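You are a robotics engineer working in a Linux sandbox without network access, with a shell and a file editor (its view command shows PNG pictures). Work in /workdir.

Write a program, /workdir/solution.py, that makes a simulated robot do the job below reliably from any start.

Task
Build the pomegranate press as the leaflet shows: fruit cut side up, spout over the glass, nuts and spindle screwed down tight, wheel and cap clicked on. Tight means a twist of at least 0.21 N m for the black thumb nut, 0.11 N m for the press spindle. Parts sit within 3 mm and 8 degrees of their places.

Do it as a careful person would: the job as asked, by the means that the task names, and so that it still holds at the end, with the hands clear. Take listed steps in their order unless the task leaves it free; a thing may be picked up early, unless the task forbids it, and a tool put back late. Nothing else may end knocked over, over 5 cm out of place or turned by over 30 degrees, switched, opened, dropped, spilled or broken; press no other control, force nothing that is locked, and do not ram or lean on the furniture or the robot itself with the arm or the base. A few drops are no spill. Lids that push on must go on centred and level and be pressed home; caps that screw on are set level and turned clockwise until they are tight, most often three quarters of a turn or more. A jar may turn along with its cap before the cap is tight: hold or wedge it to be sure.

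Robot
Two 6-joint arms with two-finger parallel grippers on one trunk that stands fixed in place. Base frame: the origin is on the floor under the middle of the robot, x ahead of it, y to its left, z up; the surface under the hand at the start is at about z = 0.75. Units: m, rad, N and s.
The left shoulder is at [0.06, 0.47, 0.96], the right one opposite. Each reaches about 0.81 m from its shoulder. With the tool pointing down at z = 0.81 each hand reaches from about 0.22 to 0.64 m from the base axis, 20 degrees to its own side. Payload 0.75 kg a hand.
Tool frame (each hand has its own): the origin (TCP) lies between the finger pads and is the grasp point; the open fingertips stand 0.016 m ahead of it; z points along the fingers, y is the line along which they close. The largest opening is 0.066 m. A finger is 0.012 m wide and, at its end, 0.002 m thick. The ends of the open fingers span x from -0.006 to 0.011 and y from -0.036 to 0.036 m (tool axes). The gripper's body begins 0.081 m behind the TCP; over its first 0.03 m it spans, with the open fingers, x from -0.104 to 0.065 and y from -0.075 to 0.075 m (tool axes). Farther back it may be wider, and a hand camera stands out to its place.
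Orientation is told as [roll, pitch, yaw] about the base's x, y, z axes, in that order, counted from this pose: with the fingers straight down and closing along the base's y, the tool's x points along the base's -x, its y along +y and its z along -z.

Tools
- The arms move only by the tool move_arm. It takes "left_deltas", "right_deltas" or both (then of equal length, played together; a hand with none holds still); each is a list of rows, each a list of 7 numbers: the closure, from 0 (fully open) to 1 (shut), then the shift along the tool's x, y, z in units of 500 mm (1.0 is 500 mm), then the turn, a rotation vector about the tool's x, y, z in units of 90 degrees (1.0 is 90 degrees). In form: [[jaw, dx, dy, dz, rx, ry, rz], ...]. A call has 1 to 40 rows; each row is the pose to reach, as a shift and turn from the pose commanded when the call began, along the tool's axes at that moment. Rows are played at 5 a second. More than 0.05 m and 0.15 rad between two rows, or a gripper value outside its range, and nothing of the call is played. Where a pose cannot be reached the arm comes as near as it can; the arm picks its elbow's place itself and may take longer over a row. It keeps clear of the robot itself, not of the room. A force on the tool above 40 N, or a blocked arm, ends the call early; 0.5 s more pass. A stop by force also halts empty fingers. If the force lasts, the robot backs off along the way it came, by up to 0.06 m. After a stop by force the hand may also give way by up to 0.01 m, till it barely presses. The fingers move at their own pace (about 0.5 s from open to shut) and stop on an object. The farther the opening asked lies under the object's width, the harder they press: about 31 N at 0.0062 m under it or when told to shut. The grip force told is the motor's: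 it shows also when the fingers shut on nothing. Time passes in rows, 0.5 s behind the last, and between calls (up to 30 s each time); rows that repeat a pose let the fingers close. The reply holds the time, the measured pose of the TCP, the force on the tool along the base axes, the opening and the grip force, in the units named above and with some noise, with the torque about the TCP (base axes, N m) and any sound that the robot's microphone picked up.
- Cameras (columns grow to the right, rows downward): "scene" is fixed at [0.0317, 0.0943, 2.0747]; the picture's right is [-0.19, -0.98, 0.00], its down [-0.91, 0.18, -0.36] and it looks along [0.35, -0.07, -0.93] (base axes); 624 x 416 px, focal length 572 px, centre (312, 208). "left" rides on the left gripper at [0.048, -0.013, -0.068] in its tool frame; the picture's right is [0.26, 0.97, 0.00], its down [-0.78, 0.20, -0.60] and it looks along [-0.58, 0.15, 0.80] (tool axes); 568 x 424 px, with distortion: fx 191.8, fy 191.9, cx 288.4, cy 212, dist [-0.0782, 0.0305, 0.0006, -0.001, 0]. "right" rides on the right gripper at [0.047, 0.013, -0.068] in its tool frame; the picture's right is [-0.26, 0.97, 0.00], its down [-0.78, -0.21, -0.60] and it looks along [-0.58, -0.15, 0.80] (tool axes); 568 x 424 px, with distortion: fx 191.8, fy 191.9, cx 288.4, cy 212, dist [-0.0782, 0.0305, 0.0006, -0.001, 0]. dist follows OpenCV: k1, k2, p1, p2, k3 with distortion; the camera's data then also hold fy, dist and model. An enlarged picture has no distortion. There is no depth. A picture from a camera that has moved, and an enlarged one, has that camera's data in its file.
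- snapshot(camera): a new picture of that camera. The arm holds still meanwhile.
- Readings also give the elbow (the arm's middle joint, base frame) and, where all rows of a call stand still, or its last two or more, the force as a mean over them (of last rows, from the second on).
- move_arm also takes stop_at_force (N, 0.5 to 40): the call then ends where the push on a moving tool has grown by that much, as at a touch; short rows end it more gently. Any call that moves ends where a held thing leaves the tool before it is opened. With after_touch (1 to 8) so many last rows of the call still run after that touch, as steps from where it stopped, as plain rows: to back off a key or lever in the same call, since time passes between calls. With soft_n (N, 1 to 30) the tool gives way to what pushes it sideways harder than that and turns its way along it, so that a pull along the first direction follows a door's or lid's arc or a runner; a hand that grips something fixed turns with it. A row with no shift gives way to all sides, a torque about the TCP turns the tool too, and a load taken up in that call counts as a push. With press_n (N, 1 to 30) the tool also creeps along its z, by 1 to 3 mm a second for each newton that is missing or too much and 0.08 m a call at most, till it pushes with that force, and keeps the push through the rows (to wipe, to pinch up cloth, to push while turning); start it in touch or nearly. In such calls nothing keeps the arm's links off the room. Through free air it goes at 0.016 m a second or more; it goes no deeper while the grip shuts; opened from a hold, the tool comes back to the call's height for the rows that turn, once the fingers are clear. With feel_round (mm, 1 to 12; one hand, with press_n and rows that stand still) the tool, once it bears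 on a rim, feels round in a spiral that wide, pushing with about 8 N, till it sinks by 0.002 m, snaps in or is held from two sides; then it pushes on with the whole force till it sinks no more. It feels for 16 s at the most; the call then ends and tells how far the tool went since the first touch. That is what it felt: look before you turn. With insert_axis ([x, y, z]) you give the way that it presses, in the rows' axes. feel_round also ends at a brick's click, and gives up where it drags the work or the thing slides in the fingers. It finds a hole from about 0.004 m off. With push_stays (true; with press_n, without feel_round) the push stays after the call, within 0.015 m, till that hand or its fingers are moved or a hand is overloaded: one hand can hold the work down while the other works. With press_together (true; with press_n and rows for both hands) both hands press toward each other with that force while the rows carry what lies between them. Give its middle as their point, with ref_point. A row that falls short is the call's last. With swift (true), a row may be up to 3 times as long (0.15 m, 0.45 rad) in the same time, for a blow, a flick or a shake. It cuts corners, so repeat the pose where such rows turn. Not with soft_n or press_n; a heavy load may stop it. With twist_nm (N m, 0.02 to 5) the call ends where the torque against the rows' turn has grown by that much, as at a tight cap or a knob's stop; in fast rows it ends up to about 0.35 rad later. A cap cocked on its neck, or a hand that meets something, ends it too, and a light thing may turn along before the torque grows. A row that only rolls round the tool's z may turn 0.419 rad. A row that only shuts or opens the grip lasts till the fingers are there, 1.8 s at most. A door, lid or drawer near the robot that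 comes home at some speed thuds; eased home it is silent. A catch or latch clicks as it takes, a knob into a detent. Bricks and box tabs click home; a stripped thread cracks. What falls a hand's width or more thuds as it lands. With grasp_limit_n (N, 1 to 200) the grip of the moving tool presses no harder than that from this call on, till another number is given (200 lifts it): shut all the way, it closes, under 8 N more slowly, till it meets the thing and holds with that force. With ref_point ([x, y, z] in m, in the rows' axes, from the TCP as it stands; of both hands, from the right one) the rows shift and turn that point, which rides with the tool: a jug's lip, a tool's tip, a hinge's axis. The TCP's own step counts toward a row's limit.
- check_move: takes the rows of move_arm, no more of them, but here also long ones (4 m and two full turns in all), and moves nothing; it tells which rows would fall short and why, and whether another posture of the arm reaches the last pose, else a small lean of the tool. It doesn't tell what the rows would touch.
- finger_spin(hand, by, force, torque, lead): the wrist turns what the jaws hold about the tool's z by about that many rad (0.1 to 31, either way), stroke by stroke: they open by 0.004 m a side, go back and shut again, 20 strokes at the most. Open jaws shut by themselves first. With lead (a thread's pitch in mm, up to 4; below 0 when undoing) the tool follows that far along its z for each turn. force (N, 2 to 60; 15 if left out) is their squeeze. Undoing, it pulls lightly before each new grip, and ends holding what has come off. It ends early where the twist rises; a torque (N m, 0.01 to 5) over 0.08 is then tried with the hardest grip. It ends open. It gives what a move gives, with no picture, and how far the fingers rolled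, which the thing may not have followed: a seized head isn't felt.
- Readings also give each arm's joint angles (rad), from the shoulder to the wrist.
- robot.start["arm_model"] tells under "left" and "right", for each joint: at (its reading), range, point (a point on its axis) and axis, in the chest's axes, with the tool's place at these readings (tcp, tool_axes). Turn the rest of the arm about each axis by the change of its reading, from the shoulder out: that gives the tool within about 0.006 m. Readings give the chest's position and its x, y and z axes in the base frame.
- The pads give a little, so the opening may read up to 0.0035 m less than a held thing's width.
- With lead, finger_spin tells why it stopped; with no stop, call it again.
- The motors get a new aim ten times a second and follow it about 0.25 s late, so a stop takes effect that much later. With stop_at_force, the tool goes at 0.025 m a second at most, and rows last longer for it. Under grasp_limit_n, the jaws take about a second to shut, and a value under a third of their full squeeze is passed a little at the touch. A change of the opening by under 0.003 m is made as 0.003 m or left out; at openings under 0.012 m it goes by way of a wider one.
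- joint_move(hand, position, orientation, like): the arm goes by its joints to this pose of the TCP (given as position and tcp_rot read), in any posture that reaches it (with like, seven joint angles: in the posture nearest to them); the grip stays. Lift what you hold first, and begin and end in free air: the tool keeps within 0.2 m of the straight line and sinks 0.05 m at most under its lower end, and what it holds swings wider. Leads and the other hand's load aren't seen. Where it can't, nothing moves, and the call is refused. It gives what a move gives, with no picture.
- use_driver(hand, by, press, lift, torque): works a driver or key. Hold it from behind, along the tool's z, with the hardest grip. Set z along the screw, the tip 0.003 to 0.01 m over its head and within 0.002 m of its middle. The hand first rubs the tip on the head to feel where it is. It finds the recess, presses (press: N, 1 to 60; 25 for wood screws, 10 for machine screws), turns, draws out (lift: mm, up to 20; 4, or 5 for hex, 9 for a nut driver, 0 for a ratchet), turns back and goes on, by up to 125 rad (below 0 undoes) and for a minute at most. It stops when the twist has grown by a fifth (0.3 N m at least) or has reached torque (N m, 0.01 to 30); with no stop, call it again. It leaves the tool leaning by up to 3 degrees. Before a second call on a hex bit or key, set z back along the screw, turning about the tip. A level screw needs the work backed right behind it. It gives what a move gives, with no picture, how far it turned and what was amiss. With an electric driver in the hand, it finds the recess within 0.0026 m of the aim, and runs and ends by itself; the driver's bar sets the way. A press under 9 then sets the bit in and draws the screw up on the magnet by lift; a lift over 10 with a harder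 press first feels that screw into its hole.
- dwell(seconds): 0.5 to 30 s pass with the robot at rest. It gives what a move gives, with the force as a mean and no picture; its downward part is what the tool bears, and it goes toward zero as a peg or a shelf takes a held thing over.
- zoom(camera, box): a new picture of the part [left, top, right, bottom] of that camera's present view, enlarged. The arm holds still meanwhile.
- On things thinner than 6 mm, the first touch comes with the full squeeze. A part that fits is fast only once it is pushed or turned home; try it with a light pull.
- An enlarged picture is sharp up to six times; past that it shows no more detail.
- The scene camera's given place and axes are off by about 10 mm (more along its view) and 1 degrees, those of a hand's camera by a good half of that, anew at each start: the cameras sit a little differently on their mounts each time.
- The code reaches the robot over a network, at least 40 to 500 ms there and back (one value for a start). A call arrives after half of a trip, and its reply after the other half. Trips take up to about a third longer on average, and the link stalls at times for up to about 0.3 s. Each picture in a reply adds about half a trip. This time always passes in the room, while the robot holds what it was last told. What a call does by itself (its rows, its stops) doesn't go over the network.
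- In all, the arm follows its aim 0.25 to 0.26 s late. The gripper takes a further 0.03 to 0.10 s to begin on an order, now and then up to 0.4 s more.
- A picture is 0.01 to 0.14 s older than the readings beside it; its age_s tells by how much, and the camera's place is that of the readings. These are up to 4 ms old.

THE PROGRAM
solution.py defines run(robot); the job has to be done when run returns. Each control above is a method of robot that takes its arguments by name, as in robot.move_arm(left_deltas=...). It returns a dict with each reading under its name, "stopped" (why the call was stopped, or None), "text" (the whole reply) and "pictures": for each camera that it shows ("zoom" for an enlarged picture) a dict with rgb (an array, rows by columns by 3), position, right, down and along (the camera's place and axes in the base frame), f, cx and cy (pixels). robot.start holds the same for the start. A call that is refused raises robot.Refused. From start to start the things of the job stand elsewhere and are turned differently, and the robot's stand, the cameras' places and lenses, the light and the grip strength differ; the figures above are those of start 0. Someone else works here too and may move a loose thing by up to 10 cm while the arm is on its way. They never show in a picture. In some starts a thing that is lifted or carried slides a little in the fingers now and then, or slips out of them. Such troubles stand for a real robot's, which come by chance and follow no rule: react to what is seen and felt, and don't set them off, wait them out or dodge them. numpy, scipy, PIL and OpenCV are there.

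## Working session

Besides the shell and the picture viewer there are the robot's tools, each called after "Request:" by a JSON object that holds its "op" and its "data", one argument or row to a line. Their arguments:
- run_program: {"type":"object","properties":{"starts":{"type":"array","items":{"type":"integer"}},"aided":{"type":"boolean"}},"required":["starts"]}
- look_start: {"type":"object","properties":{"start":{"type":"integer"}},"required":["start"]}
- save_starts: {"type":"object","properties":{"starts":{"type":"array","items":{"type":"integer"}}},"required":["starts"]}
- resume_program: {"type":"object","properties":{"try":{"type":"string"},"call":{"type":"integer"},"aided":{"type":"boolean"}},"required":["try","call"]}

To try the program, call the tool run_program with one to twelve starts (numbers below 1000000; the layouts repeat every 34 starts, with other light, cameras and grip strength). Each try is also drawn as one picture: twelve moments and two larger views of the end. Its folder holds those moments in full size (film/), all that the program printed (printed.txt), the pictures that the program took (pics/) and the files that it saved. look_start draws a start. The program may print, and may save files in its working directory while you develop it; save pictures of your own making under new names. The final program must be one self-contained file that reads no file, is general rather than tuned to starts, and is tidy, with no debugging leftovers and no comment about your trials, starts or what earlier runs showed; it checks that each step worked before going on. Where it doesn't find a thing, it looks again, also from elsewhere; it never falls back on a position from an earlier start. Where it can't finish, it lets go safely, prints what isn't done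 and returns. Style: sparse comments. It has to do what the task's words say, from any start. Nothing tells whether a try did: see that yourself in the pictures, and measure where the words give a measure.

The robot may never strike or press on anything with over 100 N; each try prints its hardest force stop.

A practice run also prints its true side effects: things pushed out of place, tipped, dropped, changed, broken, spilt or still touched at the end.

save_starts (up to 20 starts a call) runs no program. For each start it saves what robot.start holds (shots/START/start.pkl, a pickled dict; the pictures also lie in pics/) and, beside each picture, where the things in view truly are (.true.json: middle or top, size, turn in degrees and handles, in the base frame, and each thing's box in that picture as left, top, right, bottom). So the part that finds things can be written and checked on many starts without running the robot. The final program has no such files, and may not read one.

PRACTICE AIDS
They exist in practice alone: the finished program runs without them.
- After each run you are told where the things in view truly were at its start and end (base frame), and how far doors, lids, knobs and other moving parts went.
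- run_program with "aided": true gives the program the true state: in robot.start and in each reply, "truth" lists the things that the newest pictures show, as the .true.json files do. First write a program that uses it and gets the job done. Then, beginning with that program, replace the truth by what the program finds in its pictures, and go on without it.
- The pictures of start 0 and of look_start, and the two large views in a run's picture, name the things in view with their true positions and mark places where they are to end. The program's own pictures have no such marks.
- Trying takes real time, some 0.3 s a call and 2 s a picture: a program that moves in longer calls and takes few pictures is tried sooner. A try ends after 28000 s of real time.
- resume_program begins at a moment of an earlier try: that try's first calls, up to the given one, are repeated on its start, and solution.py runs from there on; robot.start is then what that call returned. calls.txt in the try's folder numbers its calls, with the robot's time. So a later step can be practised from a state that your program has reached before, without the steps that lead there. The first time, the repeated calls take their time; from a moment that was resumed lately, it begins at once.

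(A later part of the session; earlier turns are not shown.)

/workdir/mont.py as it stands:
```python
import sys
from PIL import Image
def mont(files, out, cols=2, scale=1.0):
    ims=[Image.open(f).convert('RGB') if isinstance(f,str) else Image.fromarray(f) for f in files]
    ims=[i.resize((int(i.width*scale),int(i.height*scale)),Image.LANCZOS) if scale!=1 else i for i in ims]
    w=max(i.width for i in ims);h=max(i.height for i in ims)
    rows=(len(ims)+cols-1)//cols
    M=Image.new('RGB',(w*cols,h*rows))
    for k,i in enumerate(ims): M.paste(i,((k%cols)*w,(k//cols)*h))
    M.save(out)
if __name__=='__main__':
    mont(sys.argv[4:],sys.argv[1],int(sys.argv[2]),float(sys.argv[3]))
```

Request:
{"op": "run_program", "data": {
  "starts": [0]
}}

```text
start 0: the program ran to its end; ended at 39 s after 51 calls; force stops 0; side effects: none; picture: runs/003_start0/film.png
truly, at the start (base frame, m): red press base middle [0.505, 0.005, 0.846], turned -95.0 degrees; small juice glass middle [0.382, 0.265, 0.771], turned 33.0 degrees; small steel strainer middle [0.345, -0.037, 0.761], turned 24.0 degrees; steel juice pan middle [0.503, 0.194, 0.76], turned -165.0 degrees; white drain disc middle [0.73, 0.274, 0.754], turned 107.0 degrees; pomegranate half middle [0.371, 0.162, 0.763], turned 133.0 degrees; perforated press basket middle [0.358, 0.353, 0.775], turned -76.0 degrees; black press plate middle [0.496, 0.364, 0.765], turned 66.0 degrees; red crossbar middle [0.399, -0.231, 0.763], turned -78.0 degrees; press column middle [0.527, -0.154, 0.83], turned -89.0 degrees; brass washer middle [0.474, -0.17, 0.77], turned -89.0 degrees; press column middle [0.528, -0.209, 0.83], turned -89.0 degrees; brass washer middle [0.475, -0.23, 0.77],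 turned -89.0 degrees; black thumb nut middle [0.609, -0.141, 0.758], turned -152.0 degrees; black thumb nut middle [0.312, -0.152, 0.758], turned 76.0 degrees; press spindle middle [0.618, -0.278, 0.762], turned 153.0 degrees
truly, at the end (base frame, m): red press base middle [0.505, 0.005, 0.846], turned -95.0 degrees; small juice glass middle [0.382, 0.265, 0.771], turned 33.0 degrees; small steel strainer middle [0.345, -0.037, 0.761], turned 24.0 degrees; steel juice pan middle [0.503, 0.194, 0.76], turned -165.0 degrees; white drain disc middle [0.73, 0.274, 0.754], turned 107.0 degrees; pomegranate half middle [0.371, 0.162, 0.763], turned 133.0 degrees; perforated press basket middle [0.358, 0.353, 0.775], turned -76.0 degrees; black press plate middle [0.496, 0.364, 0.765], turned 66.0 degrees; red crossbar middle [0.399, -0.231, 0.763], turned -78.0 degrees; press column middle [0.527, -0.154, 0.83], turned -89.0 degrees; brass washer middle [0.474, -0.17, 0.77], turned -89.0 degrees; press column middle [0.528, -0.209, 0.83], turned -89.0 degrees; brass washer middle [0.475, -0.23, 0.77], turned -89.0 degrees; black thumb nut middle [0.609, -0.141, 0.758], turned -152.0 degrees; black thumb nut middle [0.312, -0.152, 0.758], turned 76.0 degrees; press spindle middle [0.618, -0.278, 0.762], turned 153.0 degrees
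, 'text', 'left hand would fall short', 'pictures'])
time_s: 36.7
left_position: [0.3502, 0.2986, 0.9926]
left_tcp_rot: [0.009, 0.019, 0.004]
left_contact_force: [6.4, -4.5, 1.3]
left_torque: [0.08, 0.2, 0.0]
left_grip_width: 0.0661
left_grasp_force: 0.0
left_joint angles: [0.532, -0.033, 0.0, 1.838, 0.003, 1.358, 0.532]
left_elbow: [0.103, 0.445, 1.262]
right_position: [0.4152, -0.3139, 1.0308]
right_tcp_rot: [-0.007, 0.013, 0.003]
right_contact_force: [-0.5, 0.0, 0.2]
right_torque: [0.07, 0.02, -0.01]
right_grip_width: 0.0661
right_grasp_force: 0.1
right_joint angles: [0.415, 0.108, 0.0, 1.534, -0.002, 1.513, 0.412]
right_elbow: [0.144, -0.4331, 1.252]
chest position: [0.0001, -0.0001, 0.9599]
chest axes: [[1.0, 0.0, 0.0], [0.0, 1.0, 0.0], [0.0, 0.0, 1.0]] 0.6788275241851807
time_s: 38.2
left_position: [0.3491, 0.2992, 0.9926]
left_tcp_rot: [0.009, 0.019, 0.004]
left_contact_force: [5.2, -3.8, 1.3]
left_mean force: [5.92, -3.59, 1.65]
left_torque: [0.02, 0.18, 0.01]
left_grip_width: 0.0661
left_grasp_force: 0.0
left_joint angles: [0.532, -0.037, 0.0, 1.841, 0.003, 1.358, 0.532]
left_elbow: [0.102, 0.445, 1.262]
right_position: [0.4152, -0.314, 1.0308]
right_tcp_rot: [-0.007, 0.013, 0.003]
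right_contact_force: [-0.3, -0.1, -0.5]
right_mean force: [-1.1, -0.66, -0.88]
right_torque: [0.07, -0.01, -0.01]
right_grip_width: 0.0661
right_grasp_force: 0.2
right_joint angles: [0.415, 0.108, 0.0, 1.534, -0.002, 1.513, 0.412]
right_elbow: [0.144, -0.4331, 1.252]
chest position: [0.0001, -0.0001, 0.9599]
chest axes: [[1.0, 0.0, 0.0], [0.0, 1.0, 0.0], [0.0, 0.0, 1.0]] 0.7997753620147705
taken 0.8417387008666992 dict_keys(['stopped', 'text', 'taken', 'pictures'])
2.70 times; it has an f, cx and cy of its own 0.5225875377655029 dict_keys(['stopped', 'text', '2.70 times; it has an f, cx and cy of its own', 'pictures']) {'position': array([0.3032, 0.2867, 1.0618]), 'right': array([-0.259 ,  0.9658,  0.0141]), 'down': array([0.7863, 0.2024, 0.5837]), 'along': array([ 0.5609,  0.1623, -0.8118]), 'f': 517.7, 'cx': 249.9, 'cy': 316.0, 'age_s': 0.031, 'rgb': (421, 568, 3)}
0.94 times; it has an f, cx and cy of its own 0.4183042049407959 dict_keys(['stopped', 'text', '0.94 times; it has an f, cx and cy of its own', 'pictures']) {'position': array([0.3032, 0.2867, 1.0618]), 'right': array([-0.259 ,  0.9658,  0.0141]), 'down': array([0.7863, 0.2024, 0.5837]), 'along': array([ 0.5609,  0.1623, -0.8118]), 'f': 181.2, 'cx': 286.2, 'cy': 211.0, 'age_s': 0.042, 'rgb': (421, 568, 3)}
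```

```bash
cd /workdir; d=$(ls -d runs/* | tail -1); cat $d/printed.txt; ls $d/pics | wc -l; ls $d/pics | tail; tail -5 $d/calls.txt
```

```text
/workdir/runs/003_start0 2 ['Refused', 'start']
cmd [0. 0. 0.] got [0. 0. 0.] [0. 0. 0.] F [0.4, 0.4, 1.0] t 0.8 wall 0.45 []
time_s: 0.8
left_position: [0.3472, 0.0572, 0.9994]
left_tcp_rot: [0.014, 0.008, -0.005]
left_contact_force: [0.4, 0.4, 1.0]
left_mean force: [0.4, 0.41, 0.01]
left_torque: [0.09, 0.06, -0.02]
left_grip_width: 0.0661
left_grasp_force: 0.1
left_joint angles: [0.963, 0.546, 0.0, 0.981, 0.0, 1.634, 0.956]
left_elbow: [0.1779, 0.2999, 1.1863]
right_position: [0.4152, -0.314, 1.0308]
right_tcp_rot: [-0.007, 0.013, 0.003]
right_contact_force: [-0.9, -1.1, -0.3]
right_mean force: [-0.86, -0.49, -0.33]
right_torque: [0.12, -0.04, 0.01]
right_grip_width: 0.0661
right_grasp_force: 0.0
right_joint angles: [0.415, 0.108, 0.0, 1.534, -0.002, 1.513, 0.412]
right_elbow: [0.144, -0.4331, 1.252]
left joints allow a turn about the tool's z of: [4.014, -2.094]
chest position: [0.0001, -0.0001, 0.9599]
chest axes: [[1.0, 0.0, 0.0], [0.0, 1.0, 0.0], [0.0, 0.0, 1.0]]
cmd [ 50. 200.   0.] got [ 51.3 198.7  -4. ] [-0.23  0.75  0.23] F [6.6, -3.0, 2.6] t 2.5 wall 1.00 []
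time_s: 2.5
left_position: [0.3985, 0.2559, 0.9954]
left_tcp_rot: [0.01, 0.021, -0.001]
left_contact_force: [6.6, -3.0, 2.6]
left_torque: [0.09, 0.21, 0.01]
left_grip_width: 0.0661
left_grasp_force: 0.1
left_joint angles: [0.562, 0.171, 0.0, 1.569, 0.003, 1.428, 0.559]
left_elbow: [0.1529, 0.4118, 1.246]
right_position: [0.4152, -0.314, 1.0308]
right_tcp_rot: [-0.007, 0.013, 0.003]
right_contact_force: [-0.4, -1.0, -1.0]
right_torque: [0.07, 0.02, -0.01]
right_grip_width: 0.0661
right_grasp_force: 0.1
right_joint angles: [0.415, 0.108, 0.0, 1.534, -0.002, 1.513, 0.412]
right_elbow: [0.144, -0.4331, 1.252]
left joints allow a turn about the tool's z of: [3.491, -2.443]
chest position: [0.0001, -0.0001, 0.9599]
chest axes: [[1.0, 0.0, 0.0], [0.0, 1.0, 0.0], [0.0, 0.0, 1.0]]
cmd [0. 0. 0.] got [-0.1  0.1 -0.1] [ 0.    0.11 -0.06] F [6.0, -5.3, 1.6] t 3.3 wall 0.41 []
cmd [1. 0. 0.] got [ 0.  -0.1  0. ] [ 0.06 -0.   -0.17] F [4.9, -3.8, 0.9] t 4.1 wall 0.43 []
cmd [1. 0. 0.] got [0. 0. 0.] [0. 0. 0.] F [2.3, -2.0, -0.1] t 4.8 wall 0.42 []
cmd [1. 0. 0.] got [0.  0.1 0. ] [-0.06 -0.06 -0.11] F [-0.5, 0.4, -2.1] t 5.6 wall 0.42 []
cmd [1. 0. 0.] got [0.1 0.  0. ] [0. 0. 0.] F [1.2, -0.4, -2.0] t 6.4 wall 0.76 []
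cmd [1. 0. 0.] got [0.8 1.5 0. ] [0.   0.06 0.11] F [-2.2, 1.3, -1.6] t 7.1 wall 0.44 []
cmd [1. 0. 0.] got [1.6 0.1 1.4] [-0.12 -0.23 -0.05] F [-3.6, 2.8, -2.4] t 7.9 wall 0.47 []
cmd [-1.  0.  0.] got [0. 0. 0.] [0. 0. 0.] F [-2.6, 1.5, -1.9] t 8.7 wall 0.43 []
cmd [-1.  0.  0.] got [0. 0. 0.] [ 0.06 -0.11  0.06] F [0.3, -0.6, -1.3] t 9.4 wall 0.39 []
cmd [-1.  0.  0.] got [0. 0. 0.] [0. 0. 0.] F [2.8, -1.1, -0.9] t 10.2 wall 0.40 []
cmd [-1.  0.  0.] got [0. 0. 0.] [0. 0. 0.] F [5.7, -2.9, 1.0] t 11.0 wall 0.39 []
cmd [-1.  0.  0.] got [-1.  -1.  -0.2] [ 0.    0.11 -0.11] F [6.5, -3.7, 1.3] t 11.7 wall 0.68 []
cmd [-1.  0.  0.] got [-0.9  0.2 -1.2] [ 0.12  0.11 -0.  ] F [7.5, -4.0, 1.1] t 12.5 wall 0.40 []
cmd [-1.  0.  0.] got [-1.   0.3  0.1] [-0.06  0.11  0.  ] F [7.0, -4.3, 1.4] t 13.3 wall 0.41 []
cmd [-1.  0.  0.] got [-1.6  0.4  0.5] [-0.   -0.11  0.  ] F [6.9, -3.2, 0.9] t 14.1 wall 0.41 []
cmd [0. 1. 0.] got [-0.3  0.1 -1. ] [0. 0. 0.] F [6.5, -5.1, 1.1] t 14.8 wall 0.43 []
cmd [0. 1. 0.] got [-0.3  0.2  0.4] [0. 0. 0.] F [7.5, -4.7, 1.9] t 15.6 wall 0.42 []
cmd [0. 1. 0.] got [-0.3  1.5  0.2] [-0.    0.    0.11] F [6.9, -5.5, 1.4] t 16.4 wall 0.44 []
cmd [0. 1. 0.] got [0. 0. 0.] [0. 0. 0.] F [7.7, -4.2, 0.7] t 17.1 wall 0.68 []
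cmd [0. 1. 0.] got [-0.2  1.2  0.4] [0. 0. 0.] F [7.9, -4.4, 2.1] t 17.9 wall 0.41 []
cmd [0. 1. 0.] got [ 0.5  1.1 -0.6] [0. 0. 0.] F [6.8, -5.0, 0.8] t 18.7 wall 0.47 []
cmd [ 0. -1.  0.] got [-0.1  0.   0.3] [0. 0. 0.] F [7.1, -4.8, 1.3] t 19.4 wall 0.45 []
cmd [ 0. -1.  0.] got [0. 0. 0.] [0. 0. 0.] F [3.2, -1.6, 0.2] t 20.2 wall 0.43 []
cmd [ 0. -1.  0.] got [-0.3 -0.4  0. ] [ 0.   -0.   -0.11] F [2.6, -0.9, -0.9] t 21.0 wall 0.40 []
cmd [ 0. -1.  0.] got [-0.3 -0.4  0.1] [0. 0. 0.] F [2.9, -1.6, -1.3] t 21.7 wall 0.42 []
cmd [ 0. -1.  0.] got [-0.7 -1.1 -0.2] [0. 0. 0.] F [-1.5, 0.6, -2.5] t 22.5 wall 0.70 []
cmd [ 0. -1.  0.] got [-0.4 -1.   0. ] [0. 0. 0.] F [-1.7, 0.3, -1.7] t 23.3 wall 0.43 []
cmd [ 0. -1.  0.] got [ 0.2 -0.8  0.8] [-0.06 -0.11  0.  ] F [-2.5, 1.0, -2.7] t 24.0 wall 0.44 []
cmd [ 0. -1.  0.] got [-0.2 -0.6  0.5] [-0.   -0.11 -0.  ] F [-3.8, 2.1, -3.0] t 24.8 wall 0.42 []
cmd [0. 0. 1.] got [ 0.  -0.1  0.4] [0. 0. 0.] F [-1.4, 1.6, -3.3] t 25.6 wall 0.44 []
cmd [0. 0. 1.] got [ 0.6 -0.2  1.2] [-0.11 -0.06  0.  ] F [-3.1, 2.6, -3.2] t 26.3 wall 0.48 []
cmd [0. 0. 1.] got [-0.2  0.1  0.6] [ 0.11  0.06 -0.  ] F [-3.2, 1.5, -3.3] t 27.1 wall 0.46 []
cmd [0. 0. 1.] got [-0.1  0.1  0.4] [0. 0. 0.] F [-1.6, 2.0, -4.0] t 27.9 wall 0.74 []
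cmd [0. 0. 1.] got [-0.1 -0.1  1. ] [0.   0.11 0.  ] F [-2.3, 1.8, -3.1] t 28.6 wall 0.48 []
cmd [0. 0. 1.] got [-0.1  0.2  0.7] [ 0.11 -0.   -0.  ] F [-1.3, 1.1, -2.9] t 29.4 wall 0.47 []
cmd [ 0.  0. -1.] got [0. 0. 0.] [0. 0. 0.] F [-3.3, 1.7, -2.2] t 30.2 wall 0.47 []
cmd [ 0.  0. -1.] got [0. 0. 0.] [0. 0. 0.] F [-1.8, 0.5, -1.2] t 30.9 wall 0.45 []
cmd [ 0.  0. -1.] got [0. 0. 0.] [0. 0. 0.] F [-1.6, 1.5, -1.0] t 31.7 wall 0.43 []
cmd [ 0.  0. -1.] got [ 1.1 -0.7 -0.1] [-0.23 -0.17  0.  ] F [2.3, -0.5, 0.6] t 32.5 wall 0.46 []
cmd [ 0.  0. -1.] got [ 0.3 -0.3  0. ] [-0.12 -0.11  0.  ] F [0.8, -0.2, -0.2] t 33.2 wall 0.78 []
cmd [ 0.  0. -1.] got [ 0.5 -0.5  0. ] [-0.12 -0.17  0.  ] F [2.6, -2.1, 1.9] t 34.0 wall 0.44 []
cmd [ 0.  0. -1.] got [-0.3 -0.2 -1.1] [-0.   -0.11  0.  ] F [2.7, -2.2, 3.5] t 34.8 wall 0.43 []
cmd [ 0.  0. -1.] got [ 0.   0.1 -1. ] [0. 0. 0.] F [3.0, -0.9, 2.3] t 35.6 wall 0.46 []
left hand would fall short: row 2 (row 2: the arm is stretched; short by 0.224 m and 0.0 rad; no clear posture reaches the last pose from here) dict_keys(['stopped', 'text', 'left hand would fall short', 'pictures'])
time_s: 36.7
left_position: [0.3502, 0.2986, 0.9926]
left_tcp_rot: [0.009, 0.019, 0.004]
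left_contact_force: [6.4, -4.5, 1.3]
left_torque: [0.08, 0.2, 0.0]
left_grip_width: 0.0661
left_grasp_force: 0.0
left_joint angles: [0.532, -0.033, 0.0, 1.838, 0.003, 1.358, 0.532]
left_elbow: [0.103, 0.445, 1.262]
right_position: [0.4152, -0.3139, 1.0308]
right_tcp_rot: [-0.007, 0.013, 0.003]
right_contact_force: [-0.5, 0.0, 0.2]
right_torque: [0.07, 0.02, -0.01]
right_grip_width: 0.0661
right_grasp_force: 0.1
right_joint angles: [0.415, 0.108, 0.0, 1.534, -0.002, 1.513, 0.412]
right_elbow: [0.144, -0.4331, 1.252]
chest position: [0.0001, -0.0001, 0.9599]
chest axes: [[1.0, 0.0, 0.0], [0.0, 1.0, 0.0], [0.0, 0.0, 1.0]] 0.6788275241851807
time_s: 38.2
left_position: [0.3491, 0.2992, 0.9926]
left_tcp_rot: [0.009, 0.019, 0.004]
left_contact_force: [5.2, -3.8, 1.3]
left_mean force: [5.92, -3.59, 1.65]
left_torque: [0.02, 0.18, 0.01]
left_grip_width: 0.0661
left_grasp_force: 0.0
left_joint angles: [0.532, -0.037, 0.0, 1.841, 0.003, 1.358, 0.532]
left_elbow: [0.102, 0.445, 1.262]
right_position: [0.4152, -0.314, 1.0308]
right_tcp_rot: [-0.007, 0.013, 0.003]
right_contact_force: [-0.3, -0.1, -0.5]
right_mean force: [-1.1, -0.66, -0.88]
right_torque: [0.07, -0.01, -0.01]
right_grip_width: 0.0661
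right_grasp_force: 0.2
right_joint angles: [0.415, 0.108, 0.0, 1.534, -0.002, 1.513, 0.412]
right_elbow: [0.144, -0.4331, 1.252]
chest position: [0.0001, -0.0001, 0.9599]
chest axes: [[1.0, 0.0, 0.0], [0.0, 1.0, 0.0], [0.0, 0.0, 1.0]] 0.7997753620147705
taken 0.8417387008666992 dict_keys(['stopped', 'text', 'taken', 'pictures'])
2.70 times; it has an f, cx and cy of its own 0.5225875377655029 dict_keys(['stopped', 'text', '2.70 times; it has an f, cx and cy of its own', 'pictures']) {'position': array([0.3032, 0.2867, 1.0618]), 'right': array([-0.259 ,  0.9658,  0.0141]), 'down': array([0.7863, 0.2024, 0.5837]), 'along': array([ 0.5609,  0.1623, -0.8118]), 'f': 517.7, 'cx': 249.9, 'cy': 316.0, 'age_s': 0.031, 'rgb': (421, 568, 3)}
0.94 times; it has an f, cx and cy of its own 0.4183042049407959 dict_keys(['stopped', 'text', '0.94 times; it has an f, cx and cy of its own', 'pictures']) {'position': array([0.3032, 0.2867, 1.0618]), 'right': array([-0.259 ,  0.9658,  0.0141]), 'down': array([0.7863, 0.2024, 0.5837]), 'along': array([ 0.5609,  0.1623, -0.8118]), 'f': 181.2, 'cx': 286.2, 'cy': 211.0, 'age_s': 0.042, 'rgb': (421, 568, 3)}
12
000_right.json
000_right.png
000_scene.json
000_scene.png
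056_left.json
056_left.png
057_zoom.json
057_zoom.png
058_zoom.json
058_zoom.png
47 36.7 s joint_move
48 38.2 s dwell
49 38.3 s snapshot
50 38.4 s zoom
51 38.5 s zoom
```

```bash
cd /workdir; python3 - <<'EOF'
import pickle,numpy as np
np.set_printoptions(precision=3,suppress=True,linewidth=200)
for s in range(20):
    d=pickle.load(open(f'shots/{s}/start.pkl','rb'))
    P=d['pictures']
    print(s,d['chest position'],d['arm_model']['left']['point'][1],np.array(d['left_position']),np.array(d['right_position']),'sc',P['scene']['position'],P['scene']['along'],P['scene']['f'],'L',P['left']['f'],P['left']['cx'],P['left']['cy'],P['left']['dist'][:2],'R',P['right']['f'],P['right']['cx'],P['left']['rgb'].shape,P['scene']['rgb'].shape)
from scipy.spatial.transform import Rotation as Rot
R0=np.diag([-1.,1,-1])
for s in range(6):
    d=pickle.load(open(f'shots/{s}/start.pkl','rb'))
    for h in ('left','right'):
        p=np.array(d[h+'_position']);R=Rot.from_euler('xyz',d[h+'_tcp_rot']).as_matrix()@R0
        c=d['pictures'][h]
        print(s,h,R.T@(c['position']-p)*1e3,R.T@c['right'],R.T@c['along'], d[h+'_grip_width'])
EOF
python3 -c "
import importlib
for m in 'numba torch sklearn skimage matplotlib'.split():
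    try: importlib.import_module(m); print(m,'ok')
    except Exception as e: print(m,'no')"
```

```text
0 [0.0001, -0.0001, 0.9599] [0.06, 0.47, 0.0] [0.347 0.057 0.999] [ 0.415 -0.314  1.031] sc [0.032 0.094 2.075] [ 0.355 -0.07  -0.932] 571.5 L 191.8 288.4 212.0 [-0.078  0.03 ] R 191.8 288.4 (424, 568, 3) (416, 624, 3)
1 [-0.0001, -0.0, 0.9601] [0.06, 0.47, 0.0] [0.351 0.013 0.976] [ 0.375 -0.343  1.009] sc [ 0.255 -0.107  1.805] [ 0.179  0.113 -0.977] 415.9 L 191.8 288.4 212.0 [-0.078  0.03 ] R 191.8 288.4 (424, 568, 3) (416, 624, 3)
2 [-0.0, -0.0001, 0.96] [0.06, 0.47, 0.0] [0.343 0.082 1.037] [ 0.338 -0.246  1.099] sc [0.097 0.118 2.094] [ 0.243 -0.092 -0.966] 571.1 L 191.8 288.4 212.0 [-0.078  0.03 ] R 191.8 288.4 (424, 568, 3) (416, 624, 3)
3 [-0.0001, 0.0002, 0.96] [0.06, 0.47, 0.0] [0.338 0.098 0.977] [ 0.311 -0.169  1.1  ] sc [0.253 0.176 1.765] [ 0.174 -0.193 -0.966] 521.5 L 191.8 288.4 212.0 [-0.078  0.03 ] R 191.8 288.4 (424, 568, 3) (416, 624, 3)
4 [0.0002, 0.0002, 0.96] [0.06, 0.47, 0.0] [0.34  0.092 1.018] [ 0.372 -0.187  1.006] sc [ 0.051 -0.689  1.875] [ 0.285  0.543 -0.789] 571.5 L 191.8 288.4 212.0 [-0.078  0.03 ] R 191.8 288.4 (424, 568, 3) (416, 624, 3)
5 [-0.0001, -0.0001, 0.9599] [0.06, 0.47, 0.0] [0.346 0.064 1.009] [ 0.356 -0.216  1.01 ] sc [0.124 0.059 2.138] [ 0.206 -0.008 -0.979] 571.5 L 191.8 288.4 212.0 [-0.078  0.03 ] R 191.8 288.4 (424, 568, 3) (416, 624, 3)
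6 [-0.0, 0.0, 0.9599] [0.06, 0.47, 0.0] [0.311 0.166 1.063] [ 0.333 -0.116  0.978] sc [0.292 0.062 1.776] [ 0.087  0.06  -0.994] 403.6 L 191.8 288.4 212.0 [-0.078  0.03 ] R 191.8 288.4 (424, 568, 3) (416, 624, 3)
7 [-0.0001, -0.0001, 0.96] [0.06, 0.47, 0.0] [0.335 0.111 0.978] [ 0.302 -0.183  1.09 ] sc [0.278 0.128 1.825] [ 0.135 -0.106 -0.985] 419.2 L 191.8 288.4 212.0 [-0.078  0.03 ] R 191.8 288.4 (424, 568, 3) (416, 624, 3)
8 [0.0001, -0.0, 0.9599] [0.06, 0.47, 0.0] [0.336 0.106 1.018] [ 0.296 -0.192  1.103] sc [0.124 0.098 1.741] [ 0.353 -0.049 -0.934] 522.8 L 191.8 288.4 212.0 [-0.078  0.03 ] R 191.8 288.4 (424, 568, 3) (416, 624, 3)
9 [-0.0001, -0.0, 0.9601] [0.06, 0.47, 0.0] [0.286 0.029 1.059] [ 0.355 -0.28   1.038] sc [ 0.22  -0.06   1.757] [ 0.234  0.041 -0.971] 471.5 L 191.8 288.4 212.0 [-0.078  0.03 ] R 191.8 288.4 (424, 568, 3) (416, 624, 3)
10 [0.0001, -0.0002, 0.9601] [0.06, 0.47, 0.0] [0.35  0.027 0.975] [ 0.33  -0.256  1.042] sc [ 0.098 -0.013  1.778] [ 0.326  0.036 -0.945] 528.2 L 191.8 288.4 212.0 [-0.078  0.03 ] R 191.8 288.4 (424, 568, 3) (416, 624, 3)
11 [-0.0, -0.0001, 0.9599] [0.06, 0.47, 0.0] [0.268 0.108 1.086] [ 0.263 -0.118  1.072] sc [-0.093 -0.573  1.888] [ 0.346  0.488 -0.801] 571.5 L 191.8 288.4 212.0 [-0.078  0.03 ] R 191.8 288.4 (424, 568, 3) (416, 624, 3)
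12 [0.0001, 0.0, 0.96] [0.06, 0.47, 0.0] [0.355 0.22  1.068] [ 0.333 -0.114  1.049] sc [0.188 0.32  1.787] [ 0.168 -0.203 -0.965] 494.5 L 191.8 288.4 212.0 [-0.078  0.03 ] R 191.8 288.4 (424, 568, 3) (416, 624, 3)
13 [0.0, 0.0001, 0.9599] [0.06, 0.47, 0.0] [0.333 0.114 1.034] [ 0.331 -0.119  1.046] sc [0.099 0.398 2.07 ] [ 0.221 -0.236 -0.946] 571.5 L 191.8 288.4 212.0 [-0.078  0.03 ] R 191.8 288.4 (424, 568, 3) (416, 624, 3)
14 [-0.0, 0.0002, 0.9598] [0.06, 0.47, 0.0] [0.281 0.066 1.067] [ 0.321 -0.269  1.072] sc [0.28  0.036 1.83 ] [ 0.101 -0.008 -0.995] 436.2 L 191.8 288.4 212.0 [-0.078  0.03 ] R 191.8 288.4 (424, 568, 3) (416, 624, 3)
15 [0.0001, -0.0001, 0.9601] [0.06, 0.47, 0.0] [0.451 0.307 1.   ] [ 0.336 -0.104  0.976] sc [0.275 0.068 1.757] [ 0.164  0.089 -0.983] 412.2 L 191.8 288.4 212.0 [-0.078  0.03 ] R 191.8 288.4 (424, 568, 3) (416, 624, 3)
16 [-0.0002, 0.0, 0.9599] [0.06, 0.47, 0.0] [0.281 0.064 1.048] [ 0.366 -0.198  1.03 ] sc [0.147 0.244 1.77 ] [ 0.245 -0.239 -0.94 ] 497.5 L 191.8 288.4 212.0 [-0.078  0.03 ] R 191.8 288.4 (424, 568, 3) (416, 624, 3)
17 [-0.0, 0.0002, 0.96] [0.06, 0.47, 0.0] [0.285 0.044 1.066] [ 0.318 -0.272  1.098] sc [0.127 0.098 1.763] [ 0.369 -0.111 -0.923] 571.5 L 191.8 288.4 212.0 [-0.078  0.03 ] R 191.8 288.4 (424, 568, 3) (416, 624, 3)
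18 [-0.0001, -0.0001, 0.9601] [0.06, 0.47, 0.0] [0.345 0.07  0.976] [ 0.422 -0.229  0.998] sc [0.113 0.029 1.755] [ 0.312  0.02  -0.95 ] 481.5 L 191.8 288.4 212.0 [-0.078  0.03 ] R 191.8 288.4 (424, 568, 3) (416, 624, 3)
19 [-0.0001, -0.0002, 0.9601] [0.06, 0.47, 0.0] [0.348 0.049 0.975] [ 0.353 -0.222  1.019] sc [0.079 0.102 1.73 ] [ 0.34  -0.085 -0.937] 429.9 L 191.8 288.4 212.0 [-0.078  0.03 ] R 191.8 288.4 (424, 568, 3) (416, 624, 3)
0 left [ 47.385 -11.678 -68.393] [ 0.255  0.967 -0.001] [-0.577  0.154  0.802] 0.0661
0 right [ 47.078  13.299 -68.007] [-0.256  0.967 -0.   ] [-0.578 -0.152  0.802] 0.0661
1 left [ 47.522 -11.778 -68.4  ] [ 0.256  0.967 -0.002] [-0.574  0.153  0.804] 0.066
1 right [ 47.501  13.21  -68.036] [-0.257  0.966  0.   ] [-0.575 -0.153  0.804] 0.066
2 left [ 47.744 -11.553 -68.12 ] [0.255 0.967 0.   ] [-0.577  0.152  0.803] 0.0659
2 right [ 47.584  13.048 -67.922] [-0.257  0.966 -0.002] [-0.577 -0.152  0.803] 0.0659
3 left [ 47.271 -11.966 -68.386] [ 0.256  0.967 -0.   ] [-0.578  0.154  0.802] 0.0659
3 right [ 47.429  13.266 -68.04 ] [-0.258  0.966 -0.   ] [-0.578 -0.154  0.801] 0.0659
4 left [ 47.351 -11.98  -68.251] [0.256 0.966 0.002] [-0.577  0.152  0.803] 0.0659
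4 right [ 47.448  13.218 -67.999] [-0.256  0.967  0.002] [-0.577 -0.154  0.802] 0.0659
5 left [ 47.395 -11.698 -68.219] [ 0.258  0.966 -0.001] [-0.574  0.154  0.804] 0.066
5 right [ 47.379  13.059 -68.17 ] [-0.255  0.967  0.   ] [-0.576 -0.152  0.804] 0.066
numba no
torch no
sklearn no
skimage no
matplotlib no
```

```bash
cd /workdir; cat > kin.py <<'EOF'
import numpy as np
from scipy.spatial.transform import Rotation as Rot
R0=np.diag([-1.,1,-1])
SIDE={'left':-1,'right':1}
LO=np.array([-3.054,-1.815,0.035,-3.054,-1.832,-3.054]);HI=np.array([3.054,1.221,3.106,3.054,2.199,3.054])
def rz(a): c,s=np.cos(a),np.sin(a); return np.array([[c,-s,0],[s,c,0],[0,0,1.]])
def ry(a): c,s=np.cos(a),np.sin(a); return np.array([[c,0,s],[0,1.,0],[-s,0,c]])
def rx(a): c,s=np.cos(a),np.sin(a); return np.array([[1.,0,0],[0,c,-s],[0,s,c]])
def exp(v): return Rot.from_rotvec(v).as_matrix()
def log(R): return Rot.from_matrix(R).as_rotvec()
def shoulder(h): return np.array([0.06,-0.47*SIDE[h],0.96])
TOOL=0.1997
def fk(h,q,full=False):
    s=SIDE[h];S=shoulder(h)
    A=rz(s*q[0]);B=A@ry(q[1]);E=S+B@[0.06,0,0.3]
    C=B@ry(q[2]);W=E+C@[0,0,0.3]
    D=C@rz(s*q[3]);F=D@ry(q[4]);R=F@rz(s*q[5])
    p=W+R[:,2]*TOOL
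    if full: return p,R,np.array([S,S,E,W,W,W]),np.array([s*A[:,2],A[:,1],B[:,1],s*C[:,2],D[:,1],s*F[:,2]])
    return p,R
def wrap(a): return (a+np.pi)%(2*np.pi)-np.pi
def ik(h,p,R,near=None):
    s=SIDE[h];w=p-R[:,2]*TOOL-shoulder(h)
    az=np.arctan2(w[1],w[0]);r=np.hypot(w[0],w[1]);d=np.linalg.norm(w)
    L1=np.hypot(0.06,0.3);off=np.arctan2(0.06,0.3)
    c=(d*d-L1*L1-0.09)/(2*L1*0.3)
    if abs(c)>1: return None
    bend=np.arccos(c)
    q2=np.arctan2(r,w[2])-np.arctan2(0.3*np.sin(bend),L1+0.3*np.cos(bend))-off
    q3=bend+off
    M=(rz(az)@ry(q2+q3)).T@R
    q5=np.arccos(np.clip(M[2,2],-1,1));q4=np.arctan2(M[1,2],M[0,2]);q6=np.arctan2(M[2,1],-M[2,0])
    sols=[np.array([s*az,q2,q3,s*q4,q5,s*q6]),np.array([s*az,q2,q3,s*wrap(q4+np.pi),-q5,s*wrap(q6+np.pi)])]
    sols=[q for q in sols if (q>=LO).all() and (q<=HI).all()]
    if not sols: return None
    if near is None: near=np.array([0,0,0,0,1,0.]); return min(sols,key=lambda q:abs(q[3]))
    return min(sols,key=lambda q:np.abs(q-near).sum())
def pose(r,h):
    return np.array(r[h+'_position']), Rot.from_euler('xyz',r[h+'_tcp_rot']).as_matrix()@R0
def joints(r,h): return np.delete(np.array(r[h+'_joint angles']),2)
def lean(h,p,tilt,spin=0.,az=None):
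    if az is None:
        w=p-shoulder(h);az=np.arctan2(w[1],w[0])
    return rz(az)@ry(np.pi-tilt)@rz(spin)
EOF
python3 - <<'EOF'
import pickle,numpy as np
from kin import *
np.set_printoptions(precision=4,suppress=True,linewidth=200)
for s in range(8):
    d=pickle.load(open(f'shots/{s}/start.pkl','rb'))
    for h in SIDE:
        q=np.delete(d['arm_model'][h]['at'],2);p,R=fk(h,q);P,Q=pose(d,h)
        print(h,(p-P)*1e3,log(R@Q.T),ik(h,P,Q)-q, R.T@(p-[0,0,.96]-d['arm_model'][h]['tcp'])*1e3)
EOF
cat > exp1.py <<'EOF'
import numpy as np, time, pickle, os, sys
sys.path.insert(0,'/workdir')
from kin import *
class X:
    def __init__(s,robot):
        s.rb=robot;s.r=robot.start;s.cmd={h:pose(s.r,h) for h in SIDE};s.jaw={h:0. for h in SIDE};s.data=[]
    def go(s,h,p,R,jaw=None,step=0.04,hold=0,**k):
        if jaw is not None: s.jaw[h]=jaw
        p0,R0_=s.cmd[h];p=np.array(p,float)
        rv=log(R0_.T@R);d=R0_.T@(p-p0)
        n=int(max(np.linalg.norm(d)/step,np.linalg.norm(rv)/0.13))+1
        rows=[[s.jaw[h],*(d*(i+1)/n/0.5),*(rv*(i+1)/n/(np.pi/2))] for i in range(n)]
        rows+= [rows[-1]]*hold
        s.r=s.rb.move_arm(**{h+'_deltas':rows},**k);s.cmd[h]=(p,R)
        if s.r['stopped']: print('STOP',s.r['stopped'])
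        return s.r
    def goj(s,h,p,R):
        q0=ik(h,*s.cmd[h],near=joints(s.r,h));q1=ik(h,np.array(p,float),R,near=q0)
        if q1 is None: print('unreach',p);return False
        p0,Q0=s.cmd[h];n=1
        while True:
            P=[fk(h,q0+(q1-q0)*i/n) for i in range(n+1)]
            if all(np.linalg.norm(a[0]-b[0])<0.045 and np.linalg.norm(log(a[1].T@b[1]))<0.14 for a,b in zip(P,P[1:])):break
            n+=1
        P=P[1:]
        while P:
            part,P=P[:20],P[20:]
            p0,Q0=s.cmd[h]
            rows=[[s.jaw[h],*(Q0.T@(a-p0)/0.5),*(log(Q0.T@A)/(np.pi/2))] for a,A in part]
            if not P: rows.append(rows[-1])
            s.r=s.rb.move_arm(**{h+'_deltas':rows});s.cmd[h]=part[-1]
            if s.r['stopped']: print('STOP',s.r['stopped'])
        return True
    def rec(s,tag,c,h=None):
        pic=list(c['pictures'].values())[0]
        s.data.append(dict(tag=tag,h=h,pic=pic,r={k:v for k,v in s.r.items() if k not in('pictures','text')},cmd=dict(s.cmd),truth=c.get('truth')))
        return pic
    def snap(s,h,tag=''): return s.rec(tag,s.rb.snapshot(camera=h),h)
    def zoom(s,h,box,tag=''): return s.rec(tag,s.rb.zoom(camera=h,box=[int(b) for b in box]),h)
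    def save(s): pickle.dump(s.data,open('data.pkl','wb'))
def proj(c,P):
    d=np.array(P)-c['position'];x=d@c['right']/(d@c['along']);y=d@c['down']/(d@c['along'])
    if 'dist' in c:
        k=c['dist'];r2=x*x+y*y;g=1+k[0]*r2+k[1]*r2*r2;x,y=x*g,y*g
    return np.array([c['cx']+c['f']*x,c['cy']+c['f']*y])
EOF
cat > solution.py <<'EOF'
import sys; sys.path.insert(0,'/workdir')
from exp1 import *
def run(robot):
    x=X(robot)
    T={}
    for t in robot.start['truth']: T.setdefault(t['name'],[]).append(np.array(t['centre']))
    x.goj('right',[0.15,-0.6,1.05],lean('right',np.array([0.15,-0.6,1]),0,az=0))
    x.goj('left',[0.15,0.6,1.05],lean('left',np.array([0.15,0.6,1]),0,az=0))
    c=x.snap('scene','scene')
    for cx in range(180,500,80):
        for cy in range(170,330,55):
            x.zoom('scene',[cx-52,cy-35,cx+52,cy+34],'tile')
    def view(h,P,tag,dist=0.07,tilt=0.3,spin=0,size=0.06,az=None):
        P=np.array(P)
        R=lean(h,P,tilt,spin,az)
        p=P-R@np.array([-0.58,0.15*-SIDE[h],0.8])*(dist+0.085)-R@np.array([0.047,0.013*SIDE[h],-0.068])
        hi=x.cmd[h][0].copy(); 
        if hi[2]<0.98: hi[2]=0.98; x.go(h,hi,x.cmd[h][1])
        if not x.goj(h,[p[0],p[1],max(p[2],0.98)],R): return
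        x.go(h,p,R,hold=1)
        c=x.snap(h,tag); u=proj(c,P); w=size/(dist+0.085)*192*0.9
        x.zoom(h,[max(0,u[0]-w),max(0,u[1]-w*.75),min(568,u[0]+w),min(424,u[1]+w*.75)],tag)
    for n in ['small juice glass','pomegranate half','steel juice pan','perforated press basket','black press plate','white drain disc']:
        view('left',T[n][0],n,0.1,0.2,size=0.1 if 'pan' in n else 0.07)
    view('left',[0.33,0.03,0.755],'cap',0.1,0.2)
    view('left',[0.53,0.0,0.82],'ped',0.2,0.3,size=0.2)
    view('left',[0.46,0.0,0.76],'ring',0.2,0.1,size=0.12)
    view('left',[0.54,0.08,0.93],'rod',0.06,0.4,size=0.04)
    x.goj('left',[0.3,0.3,1.0],lean('left',np.array([0.3,0.3,1]),0))
    for n,P in [('strainer',T['small steel strainer'][0]),('nut',T['black thumb nut'][1]),('wheel',[0.31,-0.29,0.755]),('bar',T['red crossbar'][0])]:
        view('right',P,n,0.1,0.2,size=0.15 if n=='bar' else 0.06)
    view('right',T['brass washer'][1],'washer',0.12,0.2,size=0.1,az=0)
    view('right',T['press spindle'][0],'spindle',0.1,0.2)
    view('right',[0.528,-0.209,0.9],'col',0.08,0.2)
    # gripper seen from the other hand
    x.goj('right',[0.36,-0.2,1.05],lean('right',np.array([0.36,-0.2,1]),0,az=0))
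    for k,yaw in enumerate((0,0.8,1.57,2.3,-0.8)):
        x.goj('right',[0.33,-0.12,1.03],rz(yaw)@R0)
        if k==0: x.goj('left',[0.33,0.13,1.05],lean('left',np.array([0.3,0.1,1]),0.9,az=-1.57))
        x.snap('left','grip'); x.zoom('left',[150,60,430,270],'grip')
    x.save()
EOF
```

```text
left [ 0.1182 -0.2866 -0.2868] [ 0.0004  0.0022 -0.0017] [ 0.0005 -0.0028  0.0037 -0.0015 -0.0025  0.0021] [-0.122  -0.2884  0.1815]
right [0.442  0.2792 0.0053] [-0.0007  0.0007  0.0006] [-0.0004 -0.0024  0.0031  0.0004 -0.0017  0.0002] [-0.3426  0.1779 -0.0107]
left [ 0.1096 -0.2513 -0.298 ] [ 0.0009  0.0014 -0.0007] [ 0.0002 -0.0036  0.0056 -0.0007 -0.0035  0.0008] [-0.1133 -0.2536  0.193 ]
right [0.2444 0.0861 0.0195] [ 0.0004  0.0007 -0.0001] [ 0.0004 -0.0011  0.0014 -0.0006 -0.0007  0.0004] [-0.3434  0.184  -0.1258]
left [ 0.1148 -0.3855 -0.149 ] [-0.0006  0.0009 -0.0021] [ 0.0002 -0.0017  0.0022 -0.0011 -0.0006  0.0021] [-0.1179 -0.2872  0.1434]
right [ 0.0908  0.135  -0.0658] [0.0014 0.0007 0.0002] [ 0.0007 -0.0003  0.0002 -0.0016  0.0004  0.0007] [-0.291   0.234  -0.0393]
left [ 0.3239 -0.4883 -0.1901] [ 0.0006  0.0006 -0.0004] [-0.     -0.0028  0.0038 -0.0001 -0.0018  0.0003] [-0.1267 -0.3888  0.0836]
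right [0.2422 0.0535 0.0102] [-0.0008 -0.0003 -0.0011] [ 0.     -0.001   0.0014  0.0007 -0.0007 -0.0009] [-0.2439  0.3521 -0.0168]
left [ 0.2542 -0.4548 -0.1969] [ 0.0004  0.0007 -0.0003] [-0.     -0.0026  0.0035 -0.0003 -0.0015  0.0003] [-0.157  -0.3553  0.0903]
right [ 0.1777  0.2674 -0.0623] [0.0007 0.0009 0.0005] [ 0.0003 -0.0012  0.0015 -0.0011 -0.0005  0.0009] [-0.28    0.2665  0.0557]
left [ 0.1183 -0.3462 -0.2466] [-0.0007  0.0024 -0.0004] [ 0.0008 -0.0023  0.003  -0.0024 -0.0015  0.001 ] [-0.1214 -0.3479  0.1401]
right [0.4114 0.1644 0.0839] [-0.0005  0.0011  0.0007] [ 0.0005 -0.0021  0.003  -0.0003 -0.0021  0.0013] [-0.3126  0.2634  0.0092]
left [ 0.0936 -0.3783  0.2134] [ 0.0001  0.0007 -0.001 ] [-0.0002 -0.0016  0.0029 -0.0005 -0.0017  0.0007] [-0.1949 -0.3774 -0.0197]
right [ 0.126   0.2162 -0.0246] [0.0006 0.001  0.001 ] [ 0.0004 -0.001   0.0014 -0.0011 -0.0006  0.0016] [-0.2288  0.3166  0.118 ]
left [-0.0276 -0.4417 -0.0113] [ 0.0004  0.001  -0.0019] [-0.0004 -0.0019  0.0028 -0.0006 -0.0019  0.0015] [-0.1748 -0.3425  0.1048]
right [0.1962 0.3568 0.3468] [-0.001   0.0011  0.0012] [-0.0001 -0.0025  0.0044 -0.0002 -0.0033  0.001 ] [-0.1968  0.3555 -0.0534]
```

Request:
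{"op": "run_program", "data": {
  "starts": [0],
  "aided": true
}}

```text
start 0: the program ran to its end; ended at 106 s after 114 calls; force stops 0; side effects: none; picture: runs/004_start0/film.png
truly, at the start (base frame, m): red press base middle [0.505, 0.005, 0.846], turned -95.0 degrees; small juice glass middle [0.382, 0.265, 0.771], turned 33.0 degrees; small steel strainer middle [0.345, -0.037, 0.761], turned 24.0 degrees; steel juice pan middle [0.503, 0.194, 0.76], turned -165.0 degrees; white drain disc middle [0.73, 0.274, 0.754], turned 107.0 degrees; pomegranate half middle [0.371, 0.162, 0.763], turned 133.0 degrees; perforated press basket middle [0.358, 0.353, 0.775], turned -76.0 degrees; black press plate middle [0.496, 0.364, 0.765], turned 66.0 degrees; red crossbar middle [0.399, -0.231, 0.763], turned -78.0 degrees; press column middle [0.527, -0.154, 0.83], turned -89.0 degrees; brass washer middle [0.474, -0.17, 0.77], turned -89.0 degrees; press column middle [0.528, -0.209, 0.83], turned -89.0 degrees; brass washer middle [0.475, -0.23, 0.77], turned -89.0 degrees; black thumb nut middle [0.609, -0.141, 0.758], turned -152.0 degrees; black thumb nut middle [0.312, -0.152, 0.758], turned 76.0 degrees; press spindle middle [0.618, -0.278, 0.762], turned 153.0 degrees
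truly, at the end (base frame, m): red press base middle [0.505, 0.005, 0.846], turned -95.0 degrees; small juice glass middle [0.382, 0.265, 0.771], turned 33.0 degrees; small steel strainer middle [0.345, -0.037, 0.761], turned 24.0 degrees; steel juice pan middle [0.503, 0.194, 0.76], turned -165.0 degrees; white drain disc middle [0.73, 0.274, 0.754], turned 107.0 degrees; pomegranate half middle [0.371, 0.162, 0.763], turned 133.0 degrees; perforated press basket middle [0.358, 0.353, 0.775], turned -76.0 degrees; black press plate middle [0.496, 0.364, 0.765], turned 66.0 degrees; red crossbar middle [0.399, -0.231, 0.763], turned -78.0 degrees; press column middle [0.527, -0.154, 0.83], turned -89.0 degrees; brass washer middle [0.474, -0.17, 0.77], turned -89.0 degrees; press column middle [0.528, -0.209, 0.83], turned -89.0 degrees; brass washer middle [0.475, -0.23, 0.77], turned -89.0 degrees; black thumb nut middle [0.609, -0.141, 0.758], turned -152.0 degrees; black thumb nut middle [0.312, -0.152, 0.758], turned 76.0 degrees; press spindle middle [0.618, -0.278, 0.762], turned 153.0 degrees
unreach [np.float64(0.6538836109829584), np.float64(0.28089869990187066), 0.98]
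```

```bash
cd /workdir; python3 - <<'EOF'
import pickle
from mont import mont
D=pickle.load(open('runs/004_start0/data.pkl','rb'))
print([(i,d['tag']) for i,d in enumerate(D)])
Z=[d['pic']['rgb'] for d in D if d['tag'] not in('tile','scene','grip') and 'dist' not in d['pic']]
mont(Z[:9],'v/a.png',3);mont(Z[9:],'v/b.png',3)
mont([d['pic']['rgb'] for d in D if d['tag']=='grip'],'v/c.png',4,0.85)
EOF
```

```text
[(0, 'scene'), (1, 'tile'), (2, 'tile'), (3, 'tile'), (4, 'tile'), (5, 'tile'), (6, 'tile'), (7, 'tile'), (8, 'tile'), (9, 'tile'), (10, 'tile'), (11, 'tile'), (12, 'tile'), (13, 'small juice glass'), (14, 'small juice glass'), (15, 'pomegranate half'), (16, 'pomegranate half'), (17, 'steel juice pan'), (18, 'steel juice pan'), (19, 'perforated press basket'), (20, 'perforated press basket'), (21, 'black press plate'), (22, 'black press plate'), (23, 'cap'), (24, 'cap'), (25, 'ped'), (26, 'ped'), (27, 'ring'), (28, 'ring'), (29, 'rod'), (30, 'rod'), (31, 'strainer'), (32, 'strainer'), (33, 'nut'), (34, 'nut'), (35, 'wheel'), (36, 'wheel'), (37, 'bar'), (38, 'bar'), (39, 'washer'), (40, 'washer'), (41, 'spindle'), (42, 'spindle'), (43, 'col'), (44, 'col'), (45, 'grip'), (46, 'grip'), (47, 'grip'), (48, 'grip'), (49, 'grip'), (50, 'grip'), (51, 'grip'), (52, 'grip'), (53, 'grip'), (54, 'grip')]
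```

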